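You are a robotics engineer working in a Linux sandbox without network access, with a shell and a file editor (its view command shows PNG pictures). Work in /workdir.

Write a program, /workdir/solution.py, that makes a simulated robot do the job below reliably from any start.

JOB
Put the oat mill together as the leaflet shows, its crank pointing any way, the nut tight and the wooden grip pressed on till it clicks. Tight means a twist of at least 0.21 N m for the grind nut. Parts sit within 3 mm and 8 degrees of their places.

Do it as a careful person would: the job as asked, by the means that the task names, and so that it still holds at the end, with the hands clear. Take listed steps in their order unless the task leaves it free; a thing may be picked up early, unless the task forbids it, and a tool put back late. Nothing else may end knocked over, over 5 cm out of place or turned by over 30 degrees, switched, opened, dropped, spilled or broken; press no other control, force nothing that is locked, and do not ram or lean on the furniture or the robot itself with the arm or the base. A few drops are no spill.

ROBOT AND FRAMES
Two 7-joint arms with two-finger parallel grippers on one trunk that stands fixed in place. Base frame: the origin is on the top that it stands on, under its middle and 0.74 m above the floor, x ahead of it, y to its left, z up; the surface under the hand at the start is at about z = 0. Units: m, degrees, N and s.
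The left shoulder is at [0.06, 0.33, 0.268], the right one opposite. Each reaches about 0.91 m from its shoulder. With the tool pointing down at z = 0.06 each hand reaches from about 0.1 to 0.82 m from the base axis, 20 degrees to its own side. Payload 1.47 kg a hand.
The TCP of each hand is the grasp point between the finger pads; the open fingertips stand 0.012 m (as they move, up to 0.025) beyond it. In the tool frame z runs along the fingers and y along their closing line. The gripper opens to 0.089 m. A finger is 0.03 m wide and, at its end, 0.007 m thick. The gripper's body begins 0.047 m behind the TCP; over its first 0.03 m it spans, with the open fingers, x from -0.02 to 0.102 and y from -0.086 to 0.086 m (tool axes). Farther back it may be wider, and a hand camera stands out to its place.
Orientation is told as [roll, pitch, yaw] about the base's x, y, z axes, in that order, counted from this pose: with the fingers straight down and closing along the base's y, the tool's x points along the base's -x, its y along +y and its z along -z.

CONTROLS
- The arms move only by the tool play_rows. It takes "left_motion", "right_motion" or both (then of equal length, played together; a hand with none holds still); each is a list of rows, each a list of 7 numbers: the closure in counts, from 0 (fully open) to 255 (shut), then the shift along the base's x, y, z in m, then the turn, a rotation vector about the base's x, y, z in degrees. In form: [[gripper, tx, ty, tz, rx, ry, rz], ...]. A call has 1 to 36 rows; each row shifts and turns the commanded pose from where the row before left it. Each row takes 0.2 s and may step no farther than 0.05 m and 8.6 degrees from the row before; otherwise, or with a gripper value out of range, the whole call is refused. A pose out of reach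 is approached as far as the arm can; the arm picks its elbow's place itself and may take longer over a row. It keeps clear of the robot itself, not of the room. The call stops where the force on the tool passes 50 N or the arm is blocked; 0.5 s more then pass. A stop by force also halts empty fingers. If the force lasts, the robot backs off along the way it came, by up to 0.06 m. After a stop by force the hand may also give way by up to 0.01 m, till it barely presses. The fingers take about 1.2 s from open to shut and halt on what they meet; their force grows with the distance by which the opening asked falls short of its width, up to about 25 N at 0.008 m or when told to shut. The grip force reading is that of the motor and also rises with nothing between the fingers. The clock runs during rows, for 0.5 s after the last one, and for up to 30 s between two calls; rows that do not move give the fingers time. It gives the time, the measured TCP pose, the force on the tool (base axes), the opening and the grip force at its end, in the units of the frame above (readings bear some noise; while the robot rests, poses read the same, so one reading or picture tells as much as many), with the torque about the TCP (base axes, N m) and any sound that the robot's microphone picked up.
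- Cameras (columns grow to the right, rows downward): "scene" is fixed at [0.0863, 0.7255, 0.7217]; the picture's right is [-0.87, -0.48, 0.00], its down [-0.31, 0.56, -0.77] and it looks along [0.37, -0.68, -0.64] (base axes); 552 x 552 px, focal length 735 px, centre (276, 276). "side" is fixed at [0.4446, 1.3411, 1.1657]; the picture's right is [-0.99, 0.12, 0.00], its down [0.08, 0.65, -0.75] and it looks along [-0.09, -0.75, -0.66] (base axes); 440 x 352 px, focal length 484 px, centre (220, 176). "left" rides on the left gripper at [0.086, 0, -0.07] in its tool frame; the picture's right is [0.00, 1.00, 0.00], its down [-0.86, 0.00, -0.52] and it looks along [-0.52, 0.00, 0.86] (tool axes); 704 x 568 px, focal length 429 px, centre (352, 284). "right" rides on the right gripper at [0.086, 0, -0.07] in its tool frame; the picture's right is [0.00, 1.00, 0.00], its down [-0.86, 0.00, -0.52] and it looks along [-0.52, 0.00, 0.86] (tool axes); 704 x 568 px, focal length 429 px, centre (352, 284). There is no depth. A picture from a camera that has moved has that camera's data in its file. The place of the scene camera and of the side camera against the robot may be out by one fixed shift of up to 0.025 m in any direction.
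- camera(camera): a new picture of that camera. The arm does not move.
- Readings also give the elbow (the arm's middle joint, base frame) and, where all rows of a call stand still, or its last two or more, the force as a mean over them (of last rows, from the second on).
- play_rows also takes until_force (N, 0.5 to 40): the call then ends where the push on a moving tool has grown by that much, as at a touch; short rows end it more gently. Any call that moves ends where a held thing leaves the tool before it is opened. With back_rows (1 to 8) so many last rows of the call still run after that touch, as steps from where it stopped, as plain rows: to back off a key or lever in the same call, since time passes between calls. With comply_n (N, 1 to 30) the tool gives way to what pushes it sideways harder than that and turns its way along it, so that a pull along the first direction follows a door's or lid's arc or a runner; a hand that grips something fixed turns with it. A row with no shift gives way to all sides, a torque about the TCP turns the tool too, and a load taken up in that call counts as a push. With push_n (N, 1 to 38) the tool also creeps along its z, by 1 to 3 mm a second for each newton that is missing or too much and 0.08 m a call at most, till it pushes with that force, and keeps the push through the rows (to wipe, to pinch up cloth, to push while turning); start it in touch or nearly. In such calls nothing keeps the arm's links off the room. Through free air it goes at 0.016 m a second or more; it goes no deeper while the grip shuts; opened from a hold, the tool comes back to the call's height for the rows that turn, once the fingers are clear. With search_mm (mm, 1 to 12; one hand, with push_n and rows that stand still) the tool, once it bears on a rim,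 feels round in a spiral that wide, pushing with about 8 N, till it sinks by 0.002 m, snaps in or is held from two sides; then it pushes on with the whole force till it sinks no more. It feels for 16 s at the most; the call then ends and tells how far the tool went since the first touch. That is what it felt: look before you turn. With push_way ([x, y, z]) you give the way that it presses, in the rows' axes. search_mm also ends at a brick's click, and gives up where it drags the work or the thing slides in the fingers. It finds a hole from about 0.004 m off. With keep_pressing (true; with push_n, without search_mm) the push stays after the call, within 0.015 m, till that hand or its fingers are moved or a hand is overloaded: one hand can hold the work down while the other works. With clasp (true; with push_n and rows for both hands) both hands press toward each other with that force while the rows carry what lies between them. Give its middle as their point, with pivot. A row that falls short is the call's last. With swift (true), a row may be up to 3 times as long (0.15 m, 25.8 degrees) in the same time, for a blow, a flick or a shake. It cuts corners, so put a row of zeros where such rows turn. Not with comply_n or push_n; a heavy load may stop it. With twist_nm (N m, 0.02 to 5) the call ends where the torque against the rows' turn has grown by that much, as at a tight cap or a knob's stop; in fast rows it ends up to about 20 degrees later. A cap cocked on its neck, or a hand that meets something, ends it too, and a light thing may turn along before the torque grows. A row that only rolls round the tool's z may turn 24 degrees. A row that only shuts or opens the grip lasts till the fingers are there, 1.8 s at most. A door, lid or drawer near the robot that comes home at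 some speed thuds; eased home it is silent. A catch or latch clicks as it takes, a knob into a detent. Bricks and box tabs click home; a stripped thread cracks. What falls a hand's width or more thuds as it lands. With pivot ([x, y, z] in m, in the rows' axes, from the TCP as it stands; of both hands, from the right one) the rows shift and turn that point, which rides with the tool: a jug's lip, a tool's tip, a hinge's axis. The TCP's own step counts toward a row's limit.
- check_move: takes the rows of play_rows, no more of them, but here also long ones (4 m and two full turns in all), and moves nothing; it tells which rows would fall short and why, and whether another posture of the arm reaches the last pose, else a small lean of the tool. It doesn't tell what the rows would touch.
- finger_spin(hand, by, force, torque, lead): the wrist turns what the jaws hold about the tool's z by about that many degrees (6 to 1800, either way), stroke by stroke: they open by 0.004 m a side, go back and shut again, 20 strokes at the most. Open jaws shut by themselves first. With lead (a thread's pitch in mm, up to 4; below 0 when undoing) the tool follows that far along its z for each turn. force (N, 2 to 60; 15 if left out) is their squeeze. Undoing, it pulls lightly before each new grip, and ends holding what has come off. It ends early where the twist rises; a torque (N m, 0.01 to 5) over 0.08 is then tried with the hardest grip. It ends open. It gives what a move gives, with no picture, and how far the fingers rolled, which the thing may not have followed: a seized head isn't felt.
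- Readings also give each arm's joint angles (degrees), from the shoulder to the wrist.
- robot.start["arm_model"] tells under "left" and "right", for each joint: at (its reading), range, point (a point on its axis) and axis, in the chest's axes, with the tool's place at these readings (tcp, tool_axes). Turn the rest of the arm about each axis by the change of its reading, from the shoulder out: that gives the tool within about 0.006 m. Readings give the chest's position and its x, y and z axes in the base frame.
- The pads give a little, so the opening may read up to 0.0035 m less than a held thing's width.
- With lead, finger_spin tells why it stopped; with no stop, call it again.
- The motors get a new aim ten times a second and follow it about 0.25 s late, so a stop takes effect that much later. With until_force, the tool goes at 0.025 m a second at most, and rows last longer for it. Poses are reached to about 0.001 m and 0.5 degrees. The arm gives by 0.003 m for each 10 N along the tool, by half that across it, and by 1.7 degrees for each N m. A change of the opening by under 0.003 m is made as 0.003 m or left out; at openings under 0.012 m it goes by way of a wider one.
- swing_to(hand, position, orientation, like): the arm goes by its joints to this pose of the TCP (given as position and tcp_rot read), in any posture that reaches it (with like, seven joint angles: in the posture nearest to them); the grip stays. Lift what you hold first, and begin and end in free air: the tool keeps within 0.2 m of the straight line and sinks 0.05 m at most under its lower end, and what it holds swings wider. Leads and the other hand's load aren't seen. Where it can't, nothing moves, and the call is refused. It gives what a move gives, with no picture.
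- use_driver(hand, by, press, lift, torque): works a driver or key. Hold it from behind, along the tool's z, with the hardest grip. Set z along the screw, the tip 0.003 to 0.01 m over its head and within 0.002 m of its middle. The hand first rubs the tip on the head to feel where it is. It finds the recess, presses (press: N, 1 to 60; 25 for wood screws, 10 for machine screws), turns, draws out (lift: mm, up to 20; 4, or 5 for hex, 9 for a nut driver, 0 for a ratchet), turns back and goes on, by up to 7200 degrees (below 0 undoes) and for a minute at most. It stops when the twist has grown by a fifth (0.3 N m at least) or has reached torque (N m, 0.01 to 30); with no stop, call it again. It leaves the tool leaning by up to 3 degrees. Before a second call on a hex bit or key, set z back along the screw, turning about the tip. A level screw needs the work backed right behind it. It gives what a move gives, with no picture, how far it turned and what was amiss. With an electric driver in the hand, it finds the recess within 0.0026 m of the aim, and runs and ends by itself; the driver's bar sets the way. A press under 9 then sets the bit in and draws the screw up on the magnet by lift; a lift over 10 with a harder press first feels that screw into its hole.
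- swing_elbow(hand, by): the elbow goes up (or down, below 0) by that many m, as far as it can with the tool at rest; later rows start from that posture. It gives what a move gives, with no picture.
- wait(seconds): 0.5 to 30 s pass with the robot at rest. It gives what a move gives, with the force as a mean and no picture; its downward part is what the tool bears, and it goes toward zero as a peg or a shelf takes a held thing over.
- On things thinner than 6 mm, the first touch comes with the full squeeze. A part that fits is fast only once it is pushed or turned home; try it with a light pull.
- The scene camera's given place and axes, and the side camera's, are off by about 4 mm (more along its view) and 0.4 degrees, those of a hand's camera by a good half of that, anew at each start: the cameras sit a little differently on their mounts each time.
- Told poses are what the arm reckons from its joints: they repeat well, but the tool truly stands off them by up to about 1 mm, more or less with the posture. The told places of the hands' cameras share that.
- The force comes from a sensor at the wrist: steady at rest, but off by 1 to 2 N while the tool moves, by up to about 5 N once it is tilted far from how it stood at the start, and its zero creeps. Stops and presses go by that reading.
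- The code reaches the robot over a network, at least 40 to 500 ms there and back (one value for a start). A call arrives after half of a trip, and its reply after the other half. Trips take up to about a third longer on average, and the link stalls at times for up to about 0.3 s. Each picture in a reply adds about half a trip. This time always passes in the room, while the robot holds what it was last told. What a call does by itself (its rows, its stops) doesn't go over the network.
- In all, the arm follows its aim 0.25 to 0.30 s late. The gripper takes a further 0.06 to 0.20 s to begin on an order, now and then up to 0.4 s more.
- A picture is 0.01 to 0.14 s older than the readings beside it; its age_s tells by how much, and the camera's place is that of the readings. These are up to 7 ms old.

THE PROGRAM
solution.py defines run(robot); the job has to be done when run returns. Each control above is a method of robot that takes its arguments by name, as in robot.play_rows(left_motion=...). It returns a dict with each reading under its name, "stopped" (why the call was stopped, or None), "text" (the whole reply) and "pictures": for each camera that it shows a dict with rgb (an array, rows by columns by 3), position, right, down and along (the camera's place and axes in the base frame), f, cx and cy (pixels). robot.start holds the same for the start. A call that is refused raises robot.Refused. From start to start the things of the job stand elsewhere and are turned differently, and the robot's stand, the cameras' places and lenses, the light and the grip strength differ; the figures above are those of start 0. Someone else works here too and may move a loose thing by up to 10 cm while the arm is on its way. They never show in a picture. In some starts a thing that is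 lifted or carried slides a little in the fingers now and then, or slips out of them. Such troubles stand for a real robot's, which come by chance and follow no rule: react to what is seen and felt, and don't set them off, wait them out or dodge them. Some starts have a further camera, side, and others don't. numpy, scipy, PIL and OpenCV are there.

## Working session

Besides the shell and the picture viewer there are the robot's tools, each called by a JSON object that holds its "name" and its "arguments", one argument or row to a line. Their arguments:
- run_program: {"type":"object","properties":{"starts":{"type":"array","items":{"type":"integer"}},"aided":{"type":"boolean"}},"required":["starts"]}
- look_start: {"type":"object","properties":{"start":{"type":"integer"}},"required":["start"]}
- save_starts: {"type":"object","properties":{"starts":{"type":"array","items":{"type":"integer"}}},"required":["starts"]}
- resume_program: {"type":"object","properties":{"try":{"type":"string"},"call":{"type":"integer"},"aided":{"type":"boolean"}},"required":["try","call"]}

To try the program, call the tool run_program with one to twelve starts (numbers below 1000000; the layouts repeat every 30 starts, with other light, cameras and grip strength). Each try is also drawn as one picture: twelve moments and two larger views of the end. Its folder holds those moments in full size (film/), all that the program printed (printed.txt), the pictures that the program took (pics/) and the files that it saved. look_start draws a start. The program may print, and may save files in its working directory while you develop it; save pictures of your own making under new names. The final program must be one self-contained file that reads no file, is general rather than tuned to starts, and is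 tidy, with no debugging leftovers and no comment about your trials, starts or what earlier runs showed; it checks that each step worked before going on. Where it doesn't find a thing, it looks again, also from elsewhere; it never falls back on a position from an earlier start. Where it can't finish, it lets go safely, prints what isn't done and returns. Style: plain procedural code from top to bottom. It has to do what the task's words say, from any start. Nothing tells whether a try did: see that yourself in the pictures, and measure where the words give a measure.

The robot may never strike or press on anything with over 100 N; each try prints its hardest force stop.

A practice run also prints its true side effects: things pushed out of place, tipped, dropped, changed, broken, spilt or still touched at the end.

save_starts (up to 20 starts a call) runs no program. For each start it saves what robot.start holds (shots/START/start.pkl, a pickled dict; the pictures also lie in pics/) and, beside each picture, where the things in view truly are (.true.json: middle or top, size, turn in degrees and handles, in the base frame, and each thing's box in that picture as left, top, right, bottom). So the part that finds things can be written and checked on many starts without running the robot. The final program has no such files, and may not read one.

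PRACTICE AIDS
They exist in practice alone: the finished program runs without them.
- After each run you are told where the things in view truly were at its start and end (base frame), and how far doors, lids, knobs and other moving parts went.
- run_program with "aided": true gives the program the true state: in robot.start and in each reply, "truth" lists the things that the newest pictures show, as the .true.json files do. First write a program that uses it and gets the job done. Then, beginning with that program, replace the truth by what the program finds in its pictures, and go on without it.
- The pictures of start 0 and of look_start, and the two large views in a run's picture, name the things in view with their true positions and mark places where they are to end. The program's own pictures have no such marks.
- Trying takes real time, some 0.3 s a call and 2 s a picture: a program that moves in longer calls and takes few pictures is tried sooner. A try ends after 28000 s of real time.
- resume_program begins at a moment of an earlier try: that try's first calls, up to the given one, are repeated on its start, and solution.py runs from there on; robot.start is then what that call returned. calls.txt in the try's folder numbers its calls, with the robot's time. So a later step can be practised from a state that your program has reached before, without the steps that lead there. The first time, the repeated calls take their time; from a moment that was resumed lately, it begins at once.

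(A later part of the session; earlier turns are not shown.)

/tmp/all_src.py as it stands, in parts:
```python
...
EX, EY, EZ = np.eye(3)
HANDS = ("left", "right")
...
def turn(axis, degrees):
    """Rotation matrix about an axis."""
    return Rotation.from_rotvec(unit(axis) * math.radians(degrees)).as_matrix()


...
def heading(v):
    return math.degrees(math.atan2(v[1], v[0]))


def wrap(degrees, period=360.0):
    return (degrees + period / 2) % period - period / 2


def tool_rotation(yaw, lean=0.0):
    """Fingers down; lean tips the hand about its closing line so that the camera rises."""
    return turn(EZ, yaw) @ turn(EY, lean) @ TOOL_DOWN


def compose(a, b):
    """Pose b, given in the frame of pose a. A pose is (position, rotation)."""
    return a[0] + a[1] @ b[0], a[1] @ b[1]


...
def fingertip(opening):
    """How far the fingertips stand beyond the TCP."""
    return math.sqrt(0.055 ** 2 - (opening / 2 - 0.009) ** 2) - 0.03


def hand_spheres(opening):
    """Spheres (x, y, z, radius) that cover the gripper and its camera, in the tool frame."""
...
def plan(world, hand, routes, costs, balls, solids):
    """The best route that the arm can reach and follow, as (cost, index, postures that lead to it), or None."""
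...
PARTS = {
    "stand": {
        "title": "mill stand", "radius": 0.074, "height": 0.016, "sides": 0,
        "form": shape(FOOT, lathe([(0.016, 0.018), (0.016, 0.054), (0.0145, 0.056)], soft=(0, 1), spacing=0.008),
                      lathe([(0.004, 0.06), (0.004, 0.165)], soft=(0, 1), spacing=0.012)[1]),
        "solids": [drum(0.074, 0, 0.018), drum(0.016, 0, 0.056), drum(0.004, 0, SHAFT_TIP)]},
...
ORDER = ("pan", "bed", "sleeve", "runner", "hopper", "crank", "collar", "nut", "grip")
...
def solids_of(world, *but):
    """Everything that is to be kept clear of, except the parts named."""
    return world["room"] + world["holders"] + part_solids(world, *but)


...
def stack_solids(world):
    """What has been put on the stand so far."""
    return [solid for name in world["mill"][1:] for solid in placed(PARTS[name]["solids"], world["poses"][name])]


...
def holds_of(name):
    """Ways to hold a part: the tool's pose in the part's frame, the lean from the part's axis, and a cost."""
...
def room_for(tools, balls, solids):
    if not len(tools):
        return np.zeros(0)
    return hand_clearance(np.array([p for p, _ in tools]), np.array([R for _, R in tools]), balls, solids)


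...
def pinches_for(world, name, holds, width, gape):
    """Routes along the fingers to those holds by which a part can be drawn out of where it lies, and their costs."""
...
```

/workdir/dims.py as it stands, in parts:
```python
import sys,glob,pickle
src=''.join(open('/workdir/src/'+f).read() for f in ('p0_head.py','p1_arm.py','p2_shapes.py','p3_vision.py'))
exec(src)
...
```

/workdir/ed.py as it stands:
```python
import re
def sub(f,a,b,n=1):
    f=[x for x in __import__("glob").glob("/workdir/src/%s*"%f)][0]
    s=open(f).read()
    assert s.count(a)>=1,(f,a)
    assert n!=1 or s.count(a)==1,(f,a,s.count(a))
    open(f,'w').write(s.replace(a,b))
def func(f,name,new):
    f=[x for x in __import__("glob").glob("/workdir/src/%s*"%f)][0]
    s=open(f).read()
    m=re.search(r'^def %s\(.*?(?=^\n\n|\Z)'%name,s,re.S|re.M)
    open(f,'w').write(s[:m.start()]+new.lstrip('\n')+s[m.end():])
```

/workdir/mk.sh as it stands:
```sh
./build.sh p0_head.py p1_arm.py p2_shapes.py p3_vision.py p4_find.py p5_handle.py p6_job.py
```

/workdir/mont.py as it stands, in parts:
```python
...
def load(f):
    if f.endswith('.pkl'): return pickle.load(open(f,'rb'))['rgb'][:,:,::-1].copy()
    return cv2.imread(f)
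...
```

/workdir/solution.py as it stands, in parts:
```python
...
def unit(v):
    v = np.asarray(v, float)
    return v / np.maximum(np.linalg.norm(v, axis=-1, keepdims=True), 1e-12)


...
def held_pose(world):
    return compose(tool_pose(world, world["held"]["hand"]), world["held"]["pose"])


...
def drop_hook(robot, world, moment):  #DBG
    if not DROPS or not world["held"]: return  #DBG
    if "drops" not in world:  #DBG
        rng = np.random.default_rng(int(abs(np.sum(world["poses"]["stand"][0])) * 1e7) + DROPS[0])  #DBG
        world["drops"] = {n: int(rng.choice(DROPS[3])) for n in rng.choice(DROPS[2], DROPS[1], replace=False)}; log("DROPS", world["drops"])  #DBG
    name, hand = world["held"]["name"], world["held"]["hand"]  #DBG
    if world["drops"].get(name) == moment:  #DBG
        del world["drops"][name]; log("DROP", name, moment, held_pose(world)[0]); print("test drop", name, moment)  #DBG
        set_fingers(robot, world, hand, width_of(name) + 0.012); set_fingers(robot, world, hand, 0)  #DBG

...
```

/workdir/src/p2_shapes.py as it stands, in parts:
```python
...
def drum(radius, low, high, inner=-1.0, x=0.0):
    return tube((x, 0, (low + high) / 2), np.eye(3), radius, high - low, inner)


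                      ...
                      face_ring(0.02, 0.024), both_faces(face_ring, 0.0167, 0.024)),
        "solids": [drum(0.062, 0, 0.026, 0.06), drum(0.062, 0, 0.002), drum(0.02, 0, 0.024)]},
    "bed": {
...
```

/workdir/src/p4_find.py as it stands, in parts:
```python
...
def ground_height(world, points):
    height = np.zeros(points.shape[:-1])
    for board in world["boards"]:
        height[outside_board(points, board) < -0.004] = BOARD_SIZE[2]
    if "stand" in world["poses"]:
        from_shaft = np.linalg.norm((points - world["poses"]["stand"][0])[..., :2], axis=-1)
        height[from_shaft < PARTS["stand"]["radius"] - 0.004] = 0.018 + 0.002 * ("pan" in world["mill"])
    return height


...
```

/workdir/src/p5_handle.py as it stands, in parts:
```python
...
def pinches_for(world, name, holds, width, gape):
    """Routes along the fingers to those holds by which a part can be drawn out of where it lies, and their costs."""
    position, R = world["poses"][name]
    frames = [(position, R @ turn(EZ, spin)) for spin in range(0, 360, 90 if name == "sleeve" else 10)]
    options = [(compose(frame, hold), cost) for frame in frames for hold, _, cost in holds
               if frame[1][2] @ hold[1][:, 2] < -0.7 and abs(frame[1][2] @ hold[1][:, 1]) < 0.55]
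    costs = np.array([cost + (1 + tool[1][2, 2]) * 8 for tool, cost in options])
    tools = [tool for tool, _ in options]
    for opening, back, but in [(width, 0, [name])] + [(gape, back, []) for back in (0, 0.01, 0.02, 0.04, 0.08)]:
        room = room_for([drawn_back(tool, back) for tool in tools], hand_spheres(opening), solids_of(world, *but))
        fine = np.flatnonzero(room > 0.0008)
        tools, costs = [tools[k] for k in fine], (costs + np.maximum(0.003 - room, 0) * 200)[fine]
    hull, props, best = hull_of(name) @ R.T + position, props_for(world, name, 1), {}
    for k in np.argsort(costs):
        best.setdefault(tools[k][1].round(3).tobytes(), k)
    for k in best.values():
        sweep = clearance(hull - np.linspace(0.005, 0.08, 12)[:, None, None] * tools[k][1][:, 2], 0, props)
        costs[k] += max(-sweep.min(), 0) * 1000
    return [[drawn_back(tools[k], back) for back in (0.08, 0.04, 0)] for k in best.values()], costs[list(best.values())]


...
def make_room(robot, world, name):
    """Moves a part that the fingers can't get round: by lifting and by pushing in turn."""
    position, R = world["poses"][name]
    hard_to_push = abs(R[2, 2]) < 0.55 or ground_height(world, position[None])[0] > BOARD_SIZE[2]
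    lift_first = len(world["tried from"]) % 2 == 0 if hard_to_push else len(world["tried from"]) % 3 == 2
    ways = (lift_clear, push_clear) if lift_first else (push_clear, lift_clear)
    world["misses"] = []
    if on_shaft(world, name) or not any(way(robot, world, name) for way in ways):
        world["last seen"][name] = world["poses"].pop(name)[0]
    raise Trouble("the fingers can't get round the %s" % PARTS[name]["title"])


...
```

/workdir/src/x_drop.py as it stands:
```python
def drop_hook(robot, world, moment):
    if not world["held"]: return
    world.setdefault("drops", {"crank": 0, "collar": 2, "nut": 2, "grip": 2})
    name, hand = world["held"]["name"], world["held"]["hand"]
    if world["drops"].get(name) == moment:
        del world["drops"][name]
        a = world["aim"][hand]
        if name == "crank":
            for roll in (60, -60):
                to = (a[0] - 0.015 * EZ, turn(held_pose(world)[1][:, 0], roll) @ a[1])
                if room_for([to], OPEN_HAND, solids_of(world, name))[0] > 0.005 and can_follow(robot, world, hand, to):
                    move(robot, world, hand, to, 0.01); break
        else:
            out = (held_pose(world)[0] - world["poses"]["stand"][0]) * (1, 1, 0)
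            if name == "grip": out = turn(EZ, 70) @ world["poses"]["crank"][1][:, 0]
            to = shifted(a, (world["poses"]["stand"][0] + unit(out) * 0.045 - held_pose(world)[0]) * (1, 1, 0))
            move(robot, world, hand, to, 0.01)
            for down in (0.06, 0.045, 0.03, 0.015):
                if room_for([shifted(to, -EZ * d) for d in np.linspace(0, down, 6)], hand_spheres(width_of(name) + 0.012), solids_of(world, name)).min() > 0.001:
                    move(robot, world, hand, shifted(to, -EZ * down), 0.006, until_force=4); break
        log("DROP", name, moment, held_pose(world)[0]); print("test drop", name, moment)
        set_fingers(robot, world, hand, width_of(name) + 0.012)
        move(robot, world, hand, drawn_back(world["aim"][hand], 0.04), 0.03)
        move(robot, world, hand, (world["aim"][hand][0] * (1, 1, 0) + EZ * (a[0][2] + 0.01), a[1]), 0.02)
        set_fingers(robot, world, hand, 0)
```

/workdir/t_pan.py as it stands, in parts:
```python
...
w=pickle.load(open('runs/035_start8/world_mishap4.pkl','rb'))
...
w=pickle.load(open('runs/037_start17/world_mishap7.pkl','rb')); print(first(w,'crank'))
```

{"name": "run_program", "arguments": {
  "starts": [1,4,8,13,17,20,24,27],
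  "aided": true
}}

```text
start 1: the program ran to its end; ended at 1223 s after 522 calls; force stops 0; side effects: none; picture: runs/041_start1/film.png
truly, at the start (base frame, m): mill stand middle [0.216, -0.03, 0.085], turned 72.0 degrees; flour pan middle [0.339, 0.374, 0.023], turned 111.0 degrees; grey bed stone middle [0.18, 0.204, 0.019], turned -13.0 degrees; square drive sleeve middle [0.368, -0.345, 0.044], turned -90.0 degrees; beige runner stone middle [0.198, 0.3, 0.021], turned -80.0 degrees; copper hopper middle [0.288, -0.215, 0.026], turned -90.0 degrees; black crank middle [0.368, -0.224, 0.033], turned -90.0 degrees; white collar middle [0.101, -0.243, 0.005], turned 102.0 degrees; grind nut middle [0.19, -0.276, 0.018], turned 57.0 degrees; wooden grip middle [0.34, -0.424, 0.017], turned -107.0 degrees; oat mill leaflet middle [0.55, -0.03, 0.133], turned -90.0 degrees; parts board middle [0.293, -0.275, 0.013], turned -90.0 degrees; parts board middle [0.277, 0.283, 0.005], turned -80.0 degrees; teal washcloth middle [0.255, -0.48, 0.023], its own corners [[0.25, -0.489, 0.003], [0.363, -0.502, 0.005], [0.303, -0.533, 0.036], [0.126, -0.507, 0.003]], 26% lying open
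truly, at the end (base frame, m): mill stand middle [0.216, -0.03, 0.085], turned 72.0 degrees; flour pan middle [0.216, -0.031, 0.031], turned -114.0 degrees; grey bed stone middle [0.216, -0.031, 0.065], turned 31.0 degrees; square drive sleeve middle [0.216, -0.03, 0.108], turned -16.0 degrees; beige runner stone middle [0.216, -0.03, 0.085], turned -107.0 degrees; copper hopper middle [0.216, -0.03, 0.112], turned -107.0 degrees; black crank middle [0.208, -0.057, 0.141], turned -105.0 degrees; white collar middle [0.196, -0.062, 0.026], turned 111.0 degrees; grind nut middle [0.19, -0.276, 0.018], turned 57.0 degrees; wooden grip middle [0.34, -0.424, 0.017], turned -107.0 degrees
test drop crank 0
Mishap: the black crank is not in the fingers
Mishap: the fingers can't get round the black crank
Mishap: the fingers can't get round the white collar
test drop collar 2
Mishap: the white collar is not in the fingers
Mishap: the fingers can't get round the white collar
Mishap: the fingers can't get round the white collar
Mishap: the fingers can't get round the white collar
Mishap: the fingers can't get round the white collar
Mishap: the fingers can't get round the white collar
Mishap: the fingers can't get round the white collar
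Mishap: the fingers can't get round the white collar
Mishap: the fingers can't get round the white collar
Stopped, as the fingers can't get round the white collar. Not done: white collar, grind nut, wooden grip.

start 4: the program ran to its end; ended at 1823 s after 721 calls; force stops 0; side effects: none; picture: runs/041_start4/film.png
truly, at the start (base frame, m): mill stand middle [0.25, -0.053, 0.085], turned -165.0 degrees; flour pan middle [0.455, 0.273, 0.023], turned 52.0 degrees; grey bed stone middle [0.271, 0.168, 0.019], turned -170.0 degrees; square drive sleeve middle [0.418, -0.395, 0.044], turned -90.0 degrees; beige runner stone middle [0.185, 0.149, 0.011], turned 95.0 degrees; copper hopper middle [0.278, -0.24, 0.026], turned 108.0 degrees; black crank middle [0.418, -0.274, 0.033], turned -90.0 degrees; wooden grip middle [0.482, -0.225, 0.016], turned -15.0 degrees; oat mill leaflet middle [0.593, -0.05, 0.133], turned -90.0 degrees; parts board middle [0.343, -0.325, 0.013], turned -90.0 degrees; parts board middle [0.352, 0.225, 0.005], turned -94.0 degrees; teal washcloth middle [0.305, -0.53, 0.023], its own corners [[0.3, -0.539, 0.003], [0.413, -0.552, 0.005], [0.354, -0.583, 0.036], [0.176, -0.557, 0.003]], 26% lying open
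truly, at the end (base frame, m): mill stand middle [0.25, -0.053, 0.085], turned -165.0 degrees; flour pan middle [0.249, -0.053, 0.031], turned -144.0 degrees; grey bed stone middle [0.249, -0.053, 0.065], turned -170.0 degrees; square drive sleeve middle [0.249, -0.053, 0.108], turned -31.0 degrees; beige runner stone middle [0.25, -0.053, 0.085], turned 150.0 degrees; copper hopper middle [0.249, -0.053, 0.112], turned 59.0 degrees; black crank middle [0.224, -0.038, 0.141], turned 150.0 degrees; white collar middle [0.225, -0.082, 0.026], turned 157.0 degrees; grind nut middle [0.187, -0.292, 0.008], turned 21.0 degrees; wooden grip middle [0.486, -0.182, 0.013], turned -13.0 degrees
test drop crank 0
Mishap: the black crank is not in the fingers
Mishap: the fingers can't get round the black crank
Mishap: the fingers can't get round the black crank
Mishap: the fingers can't get round the black crank
test drop collar 2
Mishap: the white collar is not in the fingers
Mishap: the white collar is not in the fingers
Mishap: the fingers can't get round the white collar
Mishap: the fingers can't get round the white collar
Mishap: the fingers can't get round the white collar
Mishap: the fingers can't get round the white collar
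Mishap: the fingers can't get round the white collar
Mishap: the fingers can't get round the white collar
Mishap: the fingers can't get round the white collar
Mishap: the fingers can't get round the white collar
Mishap: the fingers can't get round the white collar
Stopped, as the fingers can't get round the white collar. Not done: white collar, grind nut, wooden grip.

start 8: the program ran to its end; ended at 2247 s after 974 calls; force stops 0; side effects: none; picture: runs/041_start8/film.png
truly, at the start (base frame, m): mill stand middle [0.201, -0.116, 0.085], turned -153.0 degrees; flour pan middle [0.347, 0.276, 0.023], turned -157.0 degrees; grey bed stone middle [0.206, 0.088, 0.019], turned 137.0 degrees; square drive sleeve middle [0.368, -0.445, 0.044], turned -90.0 degrees; beige runner stone middle [0.141, 0.224, 0.011], turned 131.0 degrees; copper hopper middle [0.298, -0.344, 0.026], turned 51.0 degrees; black crank middle [0.368, -0.324, 0.033], turned -90.0 degrees; white collar middle [0.167, -0.348, 0.011], turned 41.0 degrees; grind nut middle [0.213, -0.305, 0.018], turned -90.0 degrees; wooden grip middle [0.405, -0.435, 0.023], turned 46.0 degrees; teal washcloth middle [0.255, -0.58, 0.023], its own corners [[0.25, -0.589, 0.003], [0.363, -0.602, 0.005], [0.304, -0.633, 0.036], [0.126, -0.607, 0.003]], 26% lying open; parts board middle [0.293, -0.375, 0.013], turned -90.0 degrees; oat mill leaflet middle [0.542, -0.143, 0.133], turned -88.0 degrees; parts board middle [0.293, 0.175, 0.005], turned -90.0 degrees
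truly, at the end (base frame, m): mill stand middle [0.201, -0.116, 0.085], turned -153.0 degrees; flour pan middle [0.201, -0.116, 0.031], turned 23.0 degrees; grey bed stone middle [0.201, -0.116, 0.065], turned 147.0 degrees; square drive sleeve middle [0.2, -0.116, 0.108], turned -15.0 degrees; beige runner stone middle [0.2, -0.116, 0.085], turned 166.0 degrees; copper hopper middle [0.201, -0.116, 0.112], turned 76.0 degrees; black crank middle [0.228, -0.123, 0.141], turned -16.0 degrees; white collar middle [0.155, -0.107, 0.026], turned -138.0 degrees; grind nut middle [0.213, -0.305, 0.018], turned -90.0 degrees; wooden grip middle [0.407, -0.43, 0.023], turned 70.0 degrees
test drop crank 0
Mishap: the black crank is not in the fingers
test drop collar 2
Mishap: the white collar is not in the fingers
Mishap: the fingers can't get round the white collar
Mishap: the white collar is not where it seemed to be
Mishap: the fingers can't get round the white collar
Mishap: the fingers can't get round the white collar
Mishap: the fingers can't get round the white collar
Mishap: the fingers can't get round the white collar
Mishap: the fingers can't get round the white collar
Mishap: the fingers can't get round the white collar
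Mishap: the fingers can't get round the white collar
Mishap: the fingers can't get round the white collar
Stopped, as the fingers can't get round the white collar. Not done: white collar, grind nut, wooden grip.

start 13: the program ran to its end; ended at 2204 s after 902 calls; force stops 0; side effects: none; picture: runs/041_start13/film.png
truly, at the start (base frame, m): mill stand middle [0.343, -0.068, 0.085], turned -96.0 degrees; flour pan middle [0.434, 0.266, 0.023], turned -123.0 degrees; grey bed stone middle [0.223, 0.138, 0.019], turned 47.0 degrees; square drive sleeve middle [0.418, -0.395, 0.044], turned -90.0 degrees; beige runner stone middle [0.214, 0.249, 0.018], turned -138.0 degrees; copper hopper middle [0.27, -0.235, 0.026], turned 78.0 degrees; black crank middle [0.418, -0.274, 0.033], turned -90.0 degrees; white collar middle [0.257, -0.369, 0.015], turned -116.0 degrees; grind nut middle [0.191, -0.296, 0.008], turned -121.0 degrees; wooden grip middle [0.369, -0.304, 0.023], turned -116.0 degrees; oat mill leaflet middle [0.587, -0.044, 0.133], turned -90.0 degrees; parts board middle [0.345, 0.223, 0.005], turned -94.0 degrees; parts board middle [0.343, -0.325, 0.013], turned -90.0 degrees; teal washcloth middle [0.305, -0.53, 0.023], its own corners [[0.3, -0.539, 0.003], [0.413, -0.552, 0.005], [0.354, -0.583, 0.036], [0.176, -0.557, 0.003]], 26% lying open
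truly, at the end (base frame, m): mill stand middle [0.343, -0.068, 0.085], turned -96.0 degrees; flour pan middle [0.343, -0.067, 0.031], turned 177.0 degrees; grey bed stone middle [0.343, -0.068, 0.065], turned 108.0 degrees; square drive sleeve middle [0.343, -0.068, 0.108], turned -29.0 degrees; beige runner stone middle [0.343, -0.068, 0.085], turned 62.0 degrees; copper hopper middle [0.343, -0.068, 0.112], turned 152.0 degrees; black crank middle [0.328, -0.093, 0.141], turned -121.0 degrees; white collar middle [0.363, -0.109, 0.026], turned 177.0 degrees; grind nut middle [0.191, -0.296, 0.008], turned -121.0 degrees; wooden grip middle [0.363, -0.305, 0.023], turned 175.0 degrees
test drop crank 0
Mishap: the black crank is not in the fingers
Mishap: the fingers can't get round the black crank
Mishap: the fingers can't get round the black crank
Mishap: the fingers can't get round the black crank
test drop collar 2
Mishap: the white collar is not in the fingers
Mishap: the white collar is not where it seemed to be
Mishap: the white collar is not where it seemed to be
Mishap: the fingers can't get round the white collar
Mishap: the fingers can't get round the white collar
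Mishap: the fingers can't get round the white collar
Mishap: the fingers can't get round the white collar
Mishap: the fingers can't get round the white collar
Mishap: the fingers can't get round the white collar
Mishap: the fingers can't get round the white collar
Mishap: the fingers can't get round the white collar
Mishap: the fingers can't get round the white collar
Stopped, as the fingers can't get round the white collar. Not done: white collar, grind nut, wooden grip.

start 17: the program ran to its end; ended at 1396 s after 542 calls; force stops 0; side effects: none; picture: runs/041_start17/film.png
truly, at the start (base frame, m): mill stand middle [0.282, -0.097, 0.085], turned 140.0 degrees; flour pan middle [0.37, 0.23, 0.023], turned 39.0 degrees; grey bed stone middle [0.208, 0.092, 0.019], turned -136.0 degrees; square drive sleeve middle [0.368, -0.445, 0.044], turned -90.0 degrees; beige runner stone middle [0.133, 0.211, 0.011], turned -107.0 degrees; copper hopper middle [0.272, -0.472, 0.026], turned 146.0 degrees; black crank middle [0.368, -0.324, 0.033], turned -90.0 degrees; white collar middle [0.168, -0.365, 0.011], turned 82.0 degrees; grind nut middle [0.217, -0.368, 0.018], turned 75.0 degrees; wooden grip middle [0.226, -0.275, 0.023], turned 155.0 degrees; oat mill leaflet middle [0.543, -0.1, 0.133], turned -90.0 degrees; parts board middle [0.293, -0.375, 0.013], turned -90.0 degrees; teal washcloth middle [0.255, -0.58, 0.023], its own corners [[0.25, -0.589, 0.003], [0.363, -0.602, 0.005], [0.304, -0.633, 0.036], [0.126, -0.607, 0.003]], 26% lying open; parts board middle [0.289, 0.181, 0.005], turned -82.0 degrees
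truly, at the end (base frame, m): mill stand middle [0.282, -0.097, 0.085], turned 140.0 degrees; flour pan middle [0.283, -0.097, 0.031], turned -22.0 degrees; grey bed stone middle [0.282, -0.097, 0.065], turned -166.0 degrees; square drive sleeve middle [0.283, -0.097, 0.108], turned -14.0 degrees; beige runner stone middle [0.283, -0.098, 0.085], turned -16.0 degrees; copper hopper middle [0.283, -0.097, 0.112], turned -104.0 degrees; black crank middle [0.277, -0.125, 0.141], turned -104.0 degrees; white collar middle [0.302, -0.139, 0.026], turned 151.0 degrees; grind nut middle [0.217, -0.368, 0.018], turned 75.0 degrees; wooden grip middle [0.22, -0.276, 0.023], turned -175.0 degrees
test drop crank 0
Mishap: the black crank is not in the fingers
test drop collar 2
Mishap: the white collar is not in the fingers
Mishap: the fingers can't get round the white collar
Mishap: the fingers can't get round the white collar
Mishap: the fingers can't get round the white collar
Mishap: the fingers can't get round the white collar
Mishap: the fingers can't get round the white collar
Mishap: the fingers can't get round the white collar
Mishap: the fingers can't get round the white collar
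Mishap: the fingers can't get round the white collar
Mishap: the fingers can't get round the white collar
Stopped, as the fingers can't get round the white collar. Not done: white collar, grind nut, wooden grip.

start 20: the program ran to its end; ended at 1362 s after 625 calls; force stops 0; side effects: none; picture: runs/041_start20/film.png
truly, at the start (base frame, m): mill stand middle [0.408, -0.019, 0.085], turned -116.0 degrees; flour pan middle [0.506, 0.298, 0.023], turned 92.0 degrees; grey bed stone middle [0.323, 0.205, 0.019], turned -90.0 degrees; square drive sleeve middle [0.46, -0.33, 0.044], turned -90.0 degrees; beige runner stone middle [0.289, 0.309, 0.021], turned -94.0 degrees; copper hopper middle [0.384, -0.18, 0.026], turned 25.0 degrees; black crank middle [0.459, -0.209, 0.033], turned -90.0 degrees; white collar middle [0.304, -0.304, 0.015], turned -84.0 degrees; grind nut middle [0.252, -0.228, 0.009], turned -67.0 degrees; wooden grip middle [0.372, -0.292, 0.023], turned 143.0 degrees; parts board middle [0.393, 0.275, 0.005], turned -90.0 degrees; parts board middle [0.384, -0.261, 0.013], turned -90.0 degrees; oat mill leaflet middle [0.646, -0.048, 0.133], turned -90.0 degrees; teal washcloth middle [0.355, -0.48, 0.023], its own corners [[0.35, -0.489, 0.003], [0.463, -0.502, 0.005], [0.404, -0.533, 0.036], [0.226, -0.507, 0.003]], 26% lying open
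truly, at the end (base frame, m): mill stand middle [0.408, -0.019, 0.085], turned -116.0 degrees; flour pan middle [0.409, -0.02, 0.031], turned 14.0 degrees; grey bed stone middle [0.409, -0.019, 0.065], turned -123.0 degrees; square drive sleeve middle [0.408, -0.02, 0.108], turned -29.0 degrees; beige runner stone middle [0.408, -0.02, 0.085], turned -34.0 degrees; copper hopper middle [0.409, -0.02, 0.112], turned 62.0 degrees; black crank middle [0.434, -0.034, 0.141], turned -28.0 degrees; white collar middle [0.373, -0.049, 0.026], turned -50.0 degrees; grind nut middle [0.252, -0.228, 0.009], turned -67.0 degrees; wooden grip middle [0.373, -0.287, 0.023], turned 77.0 degrees
Mishap: the flour pan is not in the fingers
Mishap: the flour pan is not in the fingers
test drop crank 0
Mishap: the black crank is not in the fingers
test drop collar 2
Mishap: the white collar is not in the fingers
Mishap: the fingers can't get round the white collar
Mishap: the fingers can't get round the white collar
Mishap: the fingers can't get round the white collar
Mishap: the fingers can't get round the white collar
Mishap: the fingers can't get round the white collar
Mishap: the fingers can't get round the white collar
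Mishap: the fingers can't get round the white collar
Mishap: the fingers can't get round the white collar
Mishap: the fingers can't get round the white collar
Stopped, as the fingers can't get round the white collar. Not done: white collar, grind nut, wooden grip.

start 24: the program ran to its end; ended at 1327 s after 639 calls; force stops 0; side effects: none; picture: runs/041_start24/film.png
truly, at the start (base frame, m): mill stand middle [0.404, 0.142, 0.085], turned -107.0 degrees; flour pan middle [0.484, 0.431, 0.023], turned -166.0 degrees; grey bed stone middle [0.323, 0.305, 0.019], turned -90.0 degrees; square drive sleeve middle [0.468, -0.245, 0.044], turned -90.0 degrees; beige runner stone middle [0.24, 0.329, 0.011], turned 29.0 degrees; copper hopper middle [0.394, -0.146, 0.026], turned -116.0 degrees; black crank middle [0.468, -0.124, 0.033], turned -90.0 degrees; white collar middle [0.161, -0.128, 0.005], turned -118.0 degrees; grind nut middle [0.234, -0.194, 0.008], turned 23.0 degrees; wooden grip middle [0.42, -0.281, 0.023], turned 134.0 degrees; parts board middle [0.393, 0.375, 0.005], turned -90.0 degrees; oat mill leaflet middle [0.633, 0.095, 0.133], turned -91.0 degrees; parts board middle [0.393, -0.175, 0.013], turned -90.0 degrees
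truly, at the end (base frame, m): mill stand middle [0.404, 0.142, 0.085], turned -107.0 degrees; flour pan middle [0.404, 0.142, 0.031], turned 120.0 degrees; grey bed stone middle [0.404, 0.142, 0.065], turned -138.0 degrees; square drive sleeve middle [0.405, 0.142, 0.108], turned -51.0 degrees; beige runner stone middle [0.405, 0.143, 0.085], turned -50.0 degrees; copper hopper middle [0.405, 0.142, 0.112], turned -141.0 degrees; black crank middle [0.423, 0.12, 0.141], turned -51.0 degrees; white collar middle [0.377, 0.106, 0.026], turned -147.0 degrees; grind nut middle [0.234, -0.194, 0.008], turned 23.0 degrees; wooden grip middle [0.423, -0.277, 0.023], turned 65.0 degrees
test drop crank 0
Mishap: the black crank is not in the fingers
test drop collar 2
Mishap: the white collar is not in the fingers
Mishap: the fingers can't get round the white collar
Mishap: the fingers can't get round the white collar
Mishap: the fingers can't get round the white collar
Mishap: the fingers can't get round the white collar
Mishap: the fingers can't get round the white collar
Mishap: the fingers can't get round the white collar
Mishap: the fingers can't get round the white collar
Mishap: the fingers can't get round the white collar
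Mishap: the fingers can't get round the white collar
Stopped, as the fingers can't get round the white collar. Not done: white collar, grind nut, wooden grip.

start 27: the program ran to its end; ended at 1454 s after 638 calls; force stops 0; side effects: none; picture: runs/041_start27/film.png
truly, at the start (base frame, m): mill stand middle [0.247, -0.026, 0.085], turned -47.0 degrees; flour pan middle [0.453, 0.296, 0.023], turned -8.0 degrees; grey bed stone middle [0.237, 0.19, 0.019], turned -176.0 degrees; square drive sleeve middle [0.418, -0.395, 0.044], turned -90.0 degrees; beige runner stone middle [0.199, 0.287, 0.011], turned -155.0 degrees; copper hopper middle [0.343, -0.215, 0.026], turned -77.0 degrees; black crank middle [0.418, -0.274, 0.033], turned -90.0 degrees; white collar middle [0.218, -0.37, 0.011], turned 30.0 degrees; grind nut middle [0.23, -0.257, 0.018], turned 145.0 degrees; wooden grip middle [0.272, -0.414, 0.023], turned -42.0 degrees; oat mill leaflet middle [0.595, -0.054, 0.133], turned -90.0 degrees; parts board middle [0.343, -0.325, 0.013], turned -90.0 degrees; parts board middle [0.346, 0.237, 0.005], turned -93.0 degrees; teal washcloth middle [0.305, -0.53, 0.023], its own corners [[0.3, -0.539, 0.003], [0.413, -0.552, 0.005], [0.354, -0.583, 0.036], [0.176, -0.557, 0.003]], 26% lying open
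truly, at the end (base frame, m): mill stand middle [0.247, -0.026, 0.085], turned -47.0 degrees; flour pan middle [0.248, -0.026, 0.031], turned -38.0 degrees; grey bed stone middle [0.247, -0.027, 0.065], turned -160.0 degrees; square drive sleeve middle [0.247, -0.026, 0.108], turned -17.0 degrees; beige runner stone middle [0.247, -0.026, 0.085], turned -105.0 degrees; copper hopper middle [0.248, -0.026, 0.112], turned -16.0 degrees; black crank middle [0.238, -0.053, 0.141], turned -108.0 degrees; white collar middle [0.262, 0.018, 0.026], turned -120.0 degrees; grind nut middle [0.23, -0.257, 0.018], turned 144.0 degrees; wooden grip middle [0.278, -0.413, 0.023], turned 4.0 degrees; bath bomb press leaflet middle [0.592, 0.4, 0.893], turned -90.0 degrees
test drop crank 0
Mishap: the black crank is not in the fingers
test drop collar 2
Mishap: the white collar is not in the fingers
Mishap: the fingers can't get round the white collar
Mishap: the fingers can't get round the white collar
Mishap: the fingers can't get round the white collar
Mishap: the fingers can't get round the white collar
Mishap: the fingers can't get round the white collar
Mishap: the fingers can't get round the white collar
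Mishap: the fingers can't get round the white collar
Mishap: the fingers can't get round the white collar
Mishap: the fingers can't get round the white collar
Stopped, as the fingers can't get round the white collar. Not done: white collar, grind nut, wooden grip.
```

```bash
cd /workdir && for s in 1 4 8 13 17 20 24 27; do echo "== $s"; grep -E "DROP|^ pinch|pinch stopped|^ push|let go|closed" runs/041_start$s/log.txt | sed -n '/DROP crank/,$p' | cut -c1-150 | sed 's/  */ /g' | awk 'BEGIN{n=0} /push collar/{n++; if(n>1) next} {print} END{print "pushes collar", n}' | grep -v "^ closed 0.03" | cut -c1-120; done
```

```text
== 1
DROP crank 0 [ 0.3939 -0.1948 0.1041]
 pinch crank True 0.014 [ 0.4346 -0.1634 0.0364] [ 0.014 -0.0531 -0.9985] [ 0.4349 -0.1645 0.0162]
 closed 0.016 [-0.4 0.4 0.5] hold [-1.0489 -8. 19.6592] was y -8.404426580446378
 let go True [ 0.7122 -0.4053 0.5732]
 push collar [ 0.0717 -0.2251 0.0248] [ 0.1017 -0.2331 0.0248] [-0.1521 -0.5678 -0.809 ]
 closed 0.0235 [-0.8 -0.4 -0.2] hold [-15.1067 0. 26.8254] was y 0.18124118050738547
DROP collar 2 [0.2203 0.0152 0.1239]
pushes collar 1
== 4
DROP crank 0 [ 0.4432 -0.2458 0.1041]
 push crank [ 0.4494 -0.2283 0.0368] [ 0.4349 -0.1742 0.0368] [ 0. 0. -1.]
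 push crank [ 0.4762 -0.1533 0.0268] [ 0.4463 -0.1452 0.0268] [ 0. 0. -1.]
 pinch crank False 0.014 [ 0.4445 -0.1456 0.0294] [-0.0425 0.0386 -0.9984] [ 0.4437 -0.1448 0.0094]
 let go False [ 0.3487 -0.6104 -0.7113]
 let go True [-0.0016 -0.9503 0.3114]
 closed 0.0227 [-0.4 0.8 -0.8] hold [-14.5038 0. 27.7555] was y 0.16888454105221107
DROP collar 2 [ 0.2911 -0.0694 0.1388]
 closed 0.0026 [-1.7 0.9 2.7] hold [-3.2359 0. 26.5739] was y 0.21633760688671844
 push collar [ 0.2235 -0.0965 0.0572] [ 0.2534 -0.1046 0.0572] [-0.4294 0.6135 -0.6627]
pushes collar 3
== 8
DROP crank 0 [ 0.3683 -0.295 0.105 ]
 closed 0.0224 [-0.3 -1. -0.7] hold [-16.468 -0. 22.1534] was y -0.022298636580680986
 let go False [ 0.2469 -0.4327 0.8671]
 closed 0.0237 [ 0.5 -0.6 0.5] hold [-0.187 -0. 26.8803] was y -0.3166805683922913
DROP collar 2 [ 0.1594 -0.1009 0.139 ]
 push collar [ 0.209 -0.0668 0.0548] [ 0.2358 -0.0823 0.0548] [-0.2939 -0.509 -0.809 ]
pushes collar 2
== 13
DROP crank 0 [ 0.4443 -0.2453 0.1049]
 push crank [ 0.4894 -0.2005 0.0391] [ 0.4593 -0.0884 0.0391] [ 0.067 -0.25 -0.9659]
 push crank [ 0.4798 -0.1389 0.0291] [ 0.4718 -0.1688 0.0291] [ 0.067 0.25 -0.9659]
 pinch crank False 0.014 [ 0.464 -0.197 0.0336] [ 0.0529 0.0459 -0.9975] [ 0.4653 -0.196 0.0101]
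 let go False [ 0.5869 -0.3401 -0.7348]
 let go True [-0.8027 0.4644 0.3741]
 closed 0.0224 [-0.5 0.1 -0.3] hold [-13.4433 -0. 27.8063] was y -0.024629223976085912
DROP collar 2 [ 0.3612 -0.1084 0.1392]
pushes collar 0
== 17
DROP crank 0 [ 0.367 -0.2953 0.1054]
 closed 0.0239 [-0.9 1.9 0.7] hold [16.21 0. 24.3149] was y 0.14609340312837782
 let go False [-0.2672 -0.1545 0.9512]
 closed 0.0237 [-0.1 0.5 -0.1] hold [-0.3978 0. 25.8902] was y -0.7993430530010004
DROP collar 2 [ 0.3014 -0.139 0.1388]
pushes collar 0
== 20
DROP crank 0 [ 0.4822 -0.1793 0.1045]
 closed 0.0223 [0.7 0.5 0.1] hold [-0.2268 0. 26.8046] was y -0.11211964416099618
DROP collar 2 [ 0.3723 -0.0476 0.139 ]
 push collar [ 0.4059 -0.0728 0.057 ] [ 0.3791 -0.0573 0.057 ] [-0.02 0.6493 -0.7602]
pushes collar 3
== 24
DROP crank 0 [ 0.4937 -0.0958 0.1046]
 closed 0.0232 [0. 0.1 0.5] hold [-13.6153 0. 28.3462] was y 0.2253278016704635
DROP collar 2 [0.3636 0.1237 0.139 ]
 push collar [0.3543 0.1392 0.0572] [0.3624 0.1093 0.0572] [ 0.3166 0.6786 -0.6627]
pushes collar 4
== 27
DROP crank 0 [ 0.4438 -0.2443 0.1044]
 closed 0.0236 [-0.5 0.3 -0.1] hold [-16.2585 0. 23.4345] was y -0.1980154090066022
 let go False [-0.1555 0.2647 0.9517]
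 closed 0.0236 [-0.4 0.5 0.3] hold [-0.1773 0. 25.9747] was y -0.014604118541511335
DROP collar 2 [ 0.2877 -0.0057 0.1386]
pushes collar 0
```

```bash
cd /workdir && cat > t_pan2.py <<'E'
exec(open('off.py').read())
def log(*a): pass
T={1:(0.196,-0.062),4:(0.225,-0.082),8:(0.155,-0.107),13:(0.363,-0.109),17:(0.302,-0.139),20:(0.373,-0.049),24:(0.377,0.106),27:(0.262,0.018)}
for s in T:
    fs=sorted(glob.glob('runs/041_start%d/world_mishap*.pkl'%s),key=lambda f:int(f.split('mishap')[1][:-4]))
    ws=[pickle.load(open(f,'rb')) for f in fs]; w=ws[-1]
    c=w['poses']['stand'][0]
    seen=[(v['poses']['collar'][0] if 'collar' in v['poses'] else v['last seen']['collar']) for v in ws[-4:]]
    out=[]
    w['poses']['collar']=np.array([*T[s],0.02]),np.eye(3)
    for margin in (0.014,0.008):
        r,co=pinches_for(w,'collar',holds_of('collar'),0.024,0.024+margin)
        out.append((len(r),[plan(w,h,r,co,hand_spheres(0.024+margin),solids_of(w)) is not None for h in HANDS] if r else ''))
    print(s,'r',round(np.hypot(*(T[s]-c[:2])),4),'err',[((p-(*T[s],0.02))*1000).round().astype(int).tolist() for p in seen],out)
E
python3 t_pan2.py
```

```text
1 r 0.0382 err [[0, 0, 0], [0, 0, 9], [0, 0, 0], [0, 0, 0]] [(0, ''), (0, '')]
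4 r 0.0376 err [[-1, -1, 9], [0, 0, 0], [0, -1, 9], [0, -1, 9]] [(0, ''), (0, '')]
8 r 0.047 err [[1, 0, 0], [-166, 411, -10], [-179, 423, -8], [0, 1, 11]] [(0, ''), (0, '')]
13 r 0.0452 err [[0, 0, 0], [0, 0, 0], [0, 0, 9], [1, 0, 11]] [(0, ''), (0, '')]
17 r 0.0453 err [[0, 0, 9], [0, 0, 0], [0, 0, 9], [0, 0, 9]] [(0, ''), (0, '')]
20 r 0.0459 err [[-2, 0, 0], [-2, 0, 11], [-2, 0, 9], [0, 1, 1]] [(0, ''), (0, '')]
24 r 0.0462 err [[-1, 0, 9], [-1, 0, 9], [0, 0, 0], [0, 0, 0]] [(0, ''), (0, '')]
27 r 0.0459 err [[0, 1, 10], [0, 0, 9], [0, 0, 0], [0, 1, 0]] [(0, ''), (0, '')]
```

```bash
cd /workdir && cat > t_pan3.py <<'E'
exec(open('off.py').read())
def log(*a): pass
w=pickle.load(open('runs/041_start17/world_mishap9.pkl','rb'))
c=w['poses']['stand'][0]; ang=heading(w['poses']['crank'][1][:,0])+150
rng=np.random.default_rng(0)
print([ (s['gap'],s['half']) for s in stack_solids(w)][:3])
for name in ('collar','nut'):
  rad,low,high=PARTS[name]['held']; tip=fingertip(2*rad); lt=np.linspace(low,high,25)-(low+high)/2
  for r in (0.034 if name=='collar' else 0.036,0.04,0.046 if name=='collar' else 0.044):
    pose=(c+turn(EZ,ang)[:,0]*r+EZ*0.021,turn(EZ,ang)); w['poses'][name]=pose
    P=[];tools=[]
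    while len(P)<12000:
        spin,lean,x,depth=rng.uniform(-40,40)+180*rng.integers(2),rng.uniform(-45,45),rng.uniform(-0.016,0.016),rng.uniform(-0.003,0.01)
        R=tool_rotation(0,lean); touch=np.array([x,0,tip-depth])+lt[:,None]*R[2]
        bite=np.mean((np.abs(touch[:,0])<0.0118)&(touch[:,2]<tip-0.0025))*(high-low)
        if bite>0.002:
            P.append((spin,lean,x*1000,depth*1000,bite*1000)); tools.append(compose(compose(pose,(np.zeros(3),turn(EZ,spin))),(EZ*(low+high)/2-R@(x,0,tip-depth),R)))
    P=np.array(P); o=solids_of(w,name)
    room=np.minimum(room_for(tools,hand_spheres(2*rad),o),room_for(tools,hand_spheres(2*rad+0.008),o))
    k=np.argsort(-room)[:3]; ok=room>0.0008
    print(name,r,'ok',ok.sum(),'>0',(room>0).sum(),'best',[(P[i].round().tolist(),round(room[i]*1000,1)) for i in k])
    if ok.any(): print('   spin',np.abs(wrap(P[ok,0]*2)/2).max().round(),'lean',np.abs(P[ok,1]).min().round(),np.abs(P[ok,1]).max().round())
    w['poses'].pop(name)
E
python3 t_pan3.py
```

```text
[(0.0, array([0.062, 0.06 , 0.013])), (0.0, array([ 0.062, -1.   ,  0.001])), (0.0, array([ 0.02 , -1.   ,  0.012]))]
collar 0.034 ok 1 >0 4 best [([181.0, -22.0, 5.0, 0.0, 2.0], np.float64(1.0)), ([183.0, -22.0, 2.0, 0.0, 2.0], np.float64(0.7)), ([179.0, -20.0, 3.0, 1.0, 4.0], np.float64(0.4))]
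   spin 1.0 lean 22.0 22.0
collar 0.04 ok 5 >0 18 best [([178.0, -35.0, 13.0, 1.0, 3.0], np.float64(1.5)), ([181.0, -34.0, 12.0, 2.0, 4.0], np.float64(1.5)), ([177.0, -21.0, 8.0, 2.0, 4.0], np.float64(1.3))]
   spin 4.0 lean 21.0 35.0
collar 0.046 ok 1 >0 1 best [([184.0, -20.0, 13.0, 4.0, 2.0], np.float64(0.9)), ([182.0, -19.0, 12.0, 5.0, 5.0], np.float64(-0.1)), ([183.0, -29.0, 13.0, 6.0, 2.0], np.float64(-0.4))]
   spin 4.0 lean 20.0 20.0
nut 0.036 ok 12 >0 35 best [([180.0, -38.0, 11.0, 3.0, 7.0], np.float64(1.9)), ([177.0, -38.0, 10.0, 4.0, 7.0], np.float64(1.8)), ([183.0, -24.0, 5.0, 4.0, 7.0], np.float64(1.7))]
   spin 5.0 lean 21.0 43.0
nut 0.04 ok 15 >0 43 best [([184.0, -21.0, 8.0, 6.0, 9.0], np.float64(1.9)), ([177.0, -27.0, 9.0, 7.0, 10.0], np.float64(1.7)), ([180.0, -26.0, 10.0, 8.0, 9.0], np.float64(1.6))]
   spin 4.0 lean 19.0 43.0
nut 0.044 ok 9 >0 19 best [([179.0, -20.0, 11.0, 4.0, 7.0], np.float64(1.4)), ([182.0, -27.0, 12.0, 7.0, 4.0], np.float64(1.3)), ([179.0, -33.0, 13.0, 8.0, 4.0], np.float64(1.3))]
   spin 7.0 lean 19.0 34.0
```

```bash
cd /workdir && cat > t_slips.py <<'E'
exec(open('off.py').read())
import re
out=[]
for d in sorted(glob.glob('runs/0*')):
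    if not os.path.exists(d+'/log.txt'): continue
    L=open(d+'/log.txt').read()
    if 'DROP' in L: continue
    ms=re.findall(r'^MISHAP (.*)',L,re.M)
    for k,m in enumerate(ms):
        f=d+'/world_mishap%d.pkl'%(k+1)
        if 'not in the fingers' in m and os.path.exists(f):
            w=pickle.load(open(f,'rb')); name=[n for n in ORDER if n not in w['mill']][0]
            if name in w['last seen']: out.append((round(float(np.hypot(*(w['last seen'][name]-w['poses']['stand'][0])[:2])),2),round(float(w['last seen'][name][2]),2),name))
print(len(out),sorted(out))
E
python3 t_slips.py
```

```text
14 [(0.16, 0.07, 'grip'), (0.16, 0.08, 'grip'), (0.17, 0.06, 'runner'), (0.18, 0.07, 'runner'), (0.18, 0.14, 'sleeve'), (0.19, 0.26, 'collar'), (0.2, 0.09, 'bed'), (0.25, 0.09, 'collar'), (0.26, 0.09, 'collar'), (0.27, 0.1, 'pan'), (0.28, 0.0, 'collar'), (0.34, 0.06, 'grip'), (0.34, 0.08, 'sleeve'), (0.4, 0.09, 'sleeve')]
```

```bash
cd /workdir && cat > e11.py <<'E'
from ed import *
sub('p5','''    frames = [(position, R @ turn(EZ, spin)) for spin in range(0, 360, 90 if name == "sleeve" else 10)]''',
'''    from_mill = heading(R.T @ (position - world["poses"]["stand"][0]))
    spins = range(0, 360, 90) if name == "sleeve" else from_mill + np.arange(0, 360, 10)
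    frames = [(position, R @ turn(EZ, spin)) for spin in spins]''')
sub('p5','fine = np.flatnonzero(room > 0.0008)','fine = np.flatnonzero(room > 0)')
sub('p5','hard_to_push = abs(R[2, 2]) < 0.55 or','hard_to_push = name == "crank" or abs(R[2, 2]) < 0.55 or')
sub('p2_shapes.py','drum(0.062, 0, 0.002)','drum(0.062, 0, 0.003)')
sub('p4','0.018 + 0.002 * ("pan" in world["mill"])','0.018 + 0.003 * ("pan" in world["mill"])')
E
python3 e11.py; sed -i 's/0.02\]),np.eye/0.021]),np.eye/; s/,.err.,\[.*for p in seen\],out/,out/' t_pan2.py; python3 t_pan2.py; python3 t_pan.py | grep -v 0.14
```

```text
1 r 0.0382 [(0, ''), (0, '')]
4 r 0.0376 [(2, [False, False]), (5, [False, False])]
8 r 0.047 [(0, ''), (0, '')]
13 r 0.0452 [(0, ''), (1, [False, True])]
17 r 0.0453 [(0, ''), (0, '')]
20 r 0.0459 [(0, ''), (0, '')]
24 r 0.0462 [(0, ''), (1, [True, False])]
27 r 0.0459 [(0, ''), (1, [True, False])]
collar 0.036 flat D14 n5 c4.8 l25 2s | over D14 n4 c5.1 l20 1s | out D14 n3 c3.3 l29 0s | tang E14 n4 c0.1 l17 0s | diag none
collar 0.044 flat D14 n1 c5.6 l19 3s | over D14 n1 c5.6 l20 1s | out D14 n2 c3.0 l19 0s | tang E14 n3 c2.4 l13 0s | diag none
nut 0.036 flat D14 n5 c2.6 l25 3s | over D14 n3 c4.7 l20 1s | out D14 n4 c2.2 l19 0s | tang E14 n5 c1.3 l24 0s | diag none
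nut 0.044 flat D14 n2 c4.3 l19 3s | over D8 n1 c4.8 l20 3s | out D14 n2 c3.2 l19 0s | tang E14 n2 c2.5 l30 0s | diag none
grip 0.036 flat D14 n6 c2.5 l25 3s | over D14 n4 c3.2 l29 1s | out D14 n4 c3.6 l29 0s | tang E14 n3 c1.3 l26 0s | diag none
grip 0.044 flat D14 n7 c2.4 l19 3s | over D14 n2 c3.7 l20 1s | out D14 n1 c4.2 l19 0s | tang E14 n1 c4.2 l22 0s | diag none
E14 n6 c-0.2 l22 0s
```

```bash
cd /workdir && python3 - <<'E'
s=open('src/x_drop.py').read()
s=s.replace('''    world.setdefault("drops", {"crank": 0, "collar": 2, "nut": 2, "grip": 2})
''','''    if "drops" not in world:
        rng = np.random.default_rng(int(abs(np.sum(world["poses"]["stand"][0])) * 1e7))
        world["drops"] = {str(n): 0 for n in rng.choice(["bed", "sleeve", "runner", "collar", "nut", "grip"], 3, replace=False)}
        world["drops"]["crank"] = 0
        if "grip" not in world["drops"]: world["drops"]["grip" if "nut" in world["drops"] else "nut"] = 2
''')
s=s.replace('if name == "crank":','if moment == 0:').replace('turn(held_pose(world)[1][:, 0], roll)','turn(held_pose(world)[1][:, 0] if name == "crank" else unit(a[1][:, 0] * (1, 1, 0)), roll)')
s=s.replace('for roll in (60, -60):','for roll, down in ((78, 0.015), (-78, 0.015), (65, 0.015), (-65, 0.015), (65, 0), (-65, 0)):').replace('a[0] - 0.015 * EZ','a[0] - down * EZ')
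s+='''

plain_grasps, plain_lift = grasps_for, lift_clear
def grasps_for(world, name):
    if abs(world["poses"][name][1][2, 2]) < 0.55 and name not in world.get("forced", []): return []
    return plain_grasps(world, name)
def lift_clear(robot, world, name):
    world.setdefault("forced", []).append(name)
    return plain_lift(robot, world, name)
'''
open('src/x_drop2.py','w').write(s)
E
./mk.sh && cat src/x_drop2.py >> solution.py && python3 -c "import ast;ast.parse(open('solution.py').read())"
```

```text
(no output)
```

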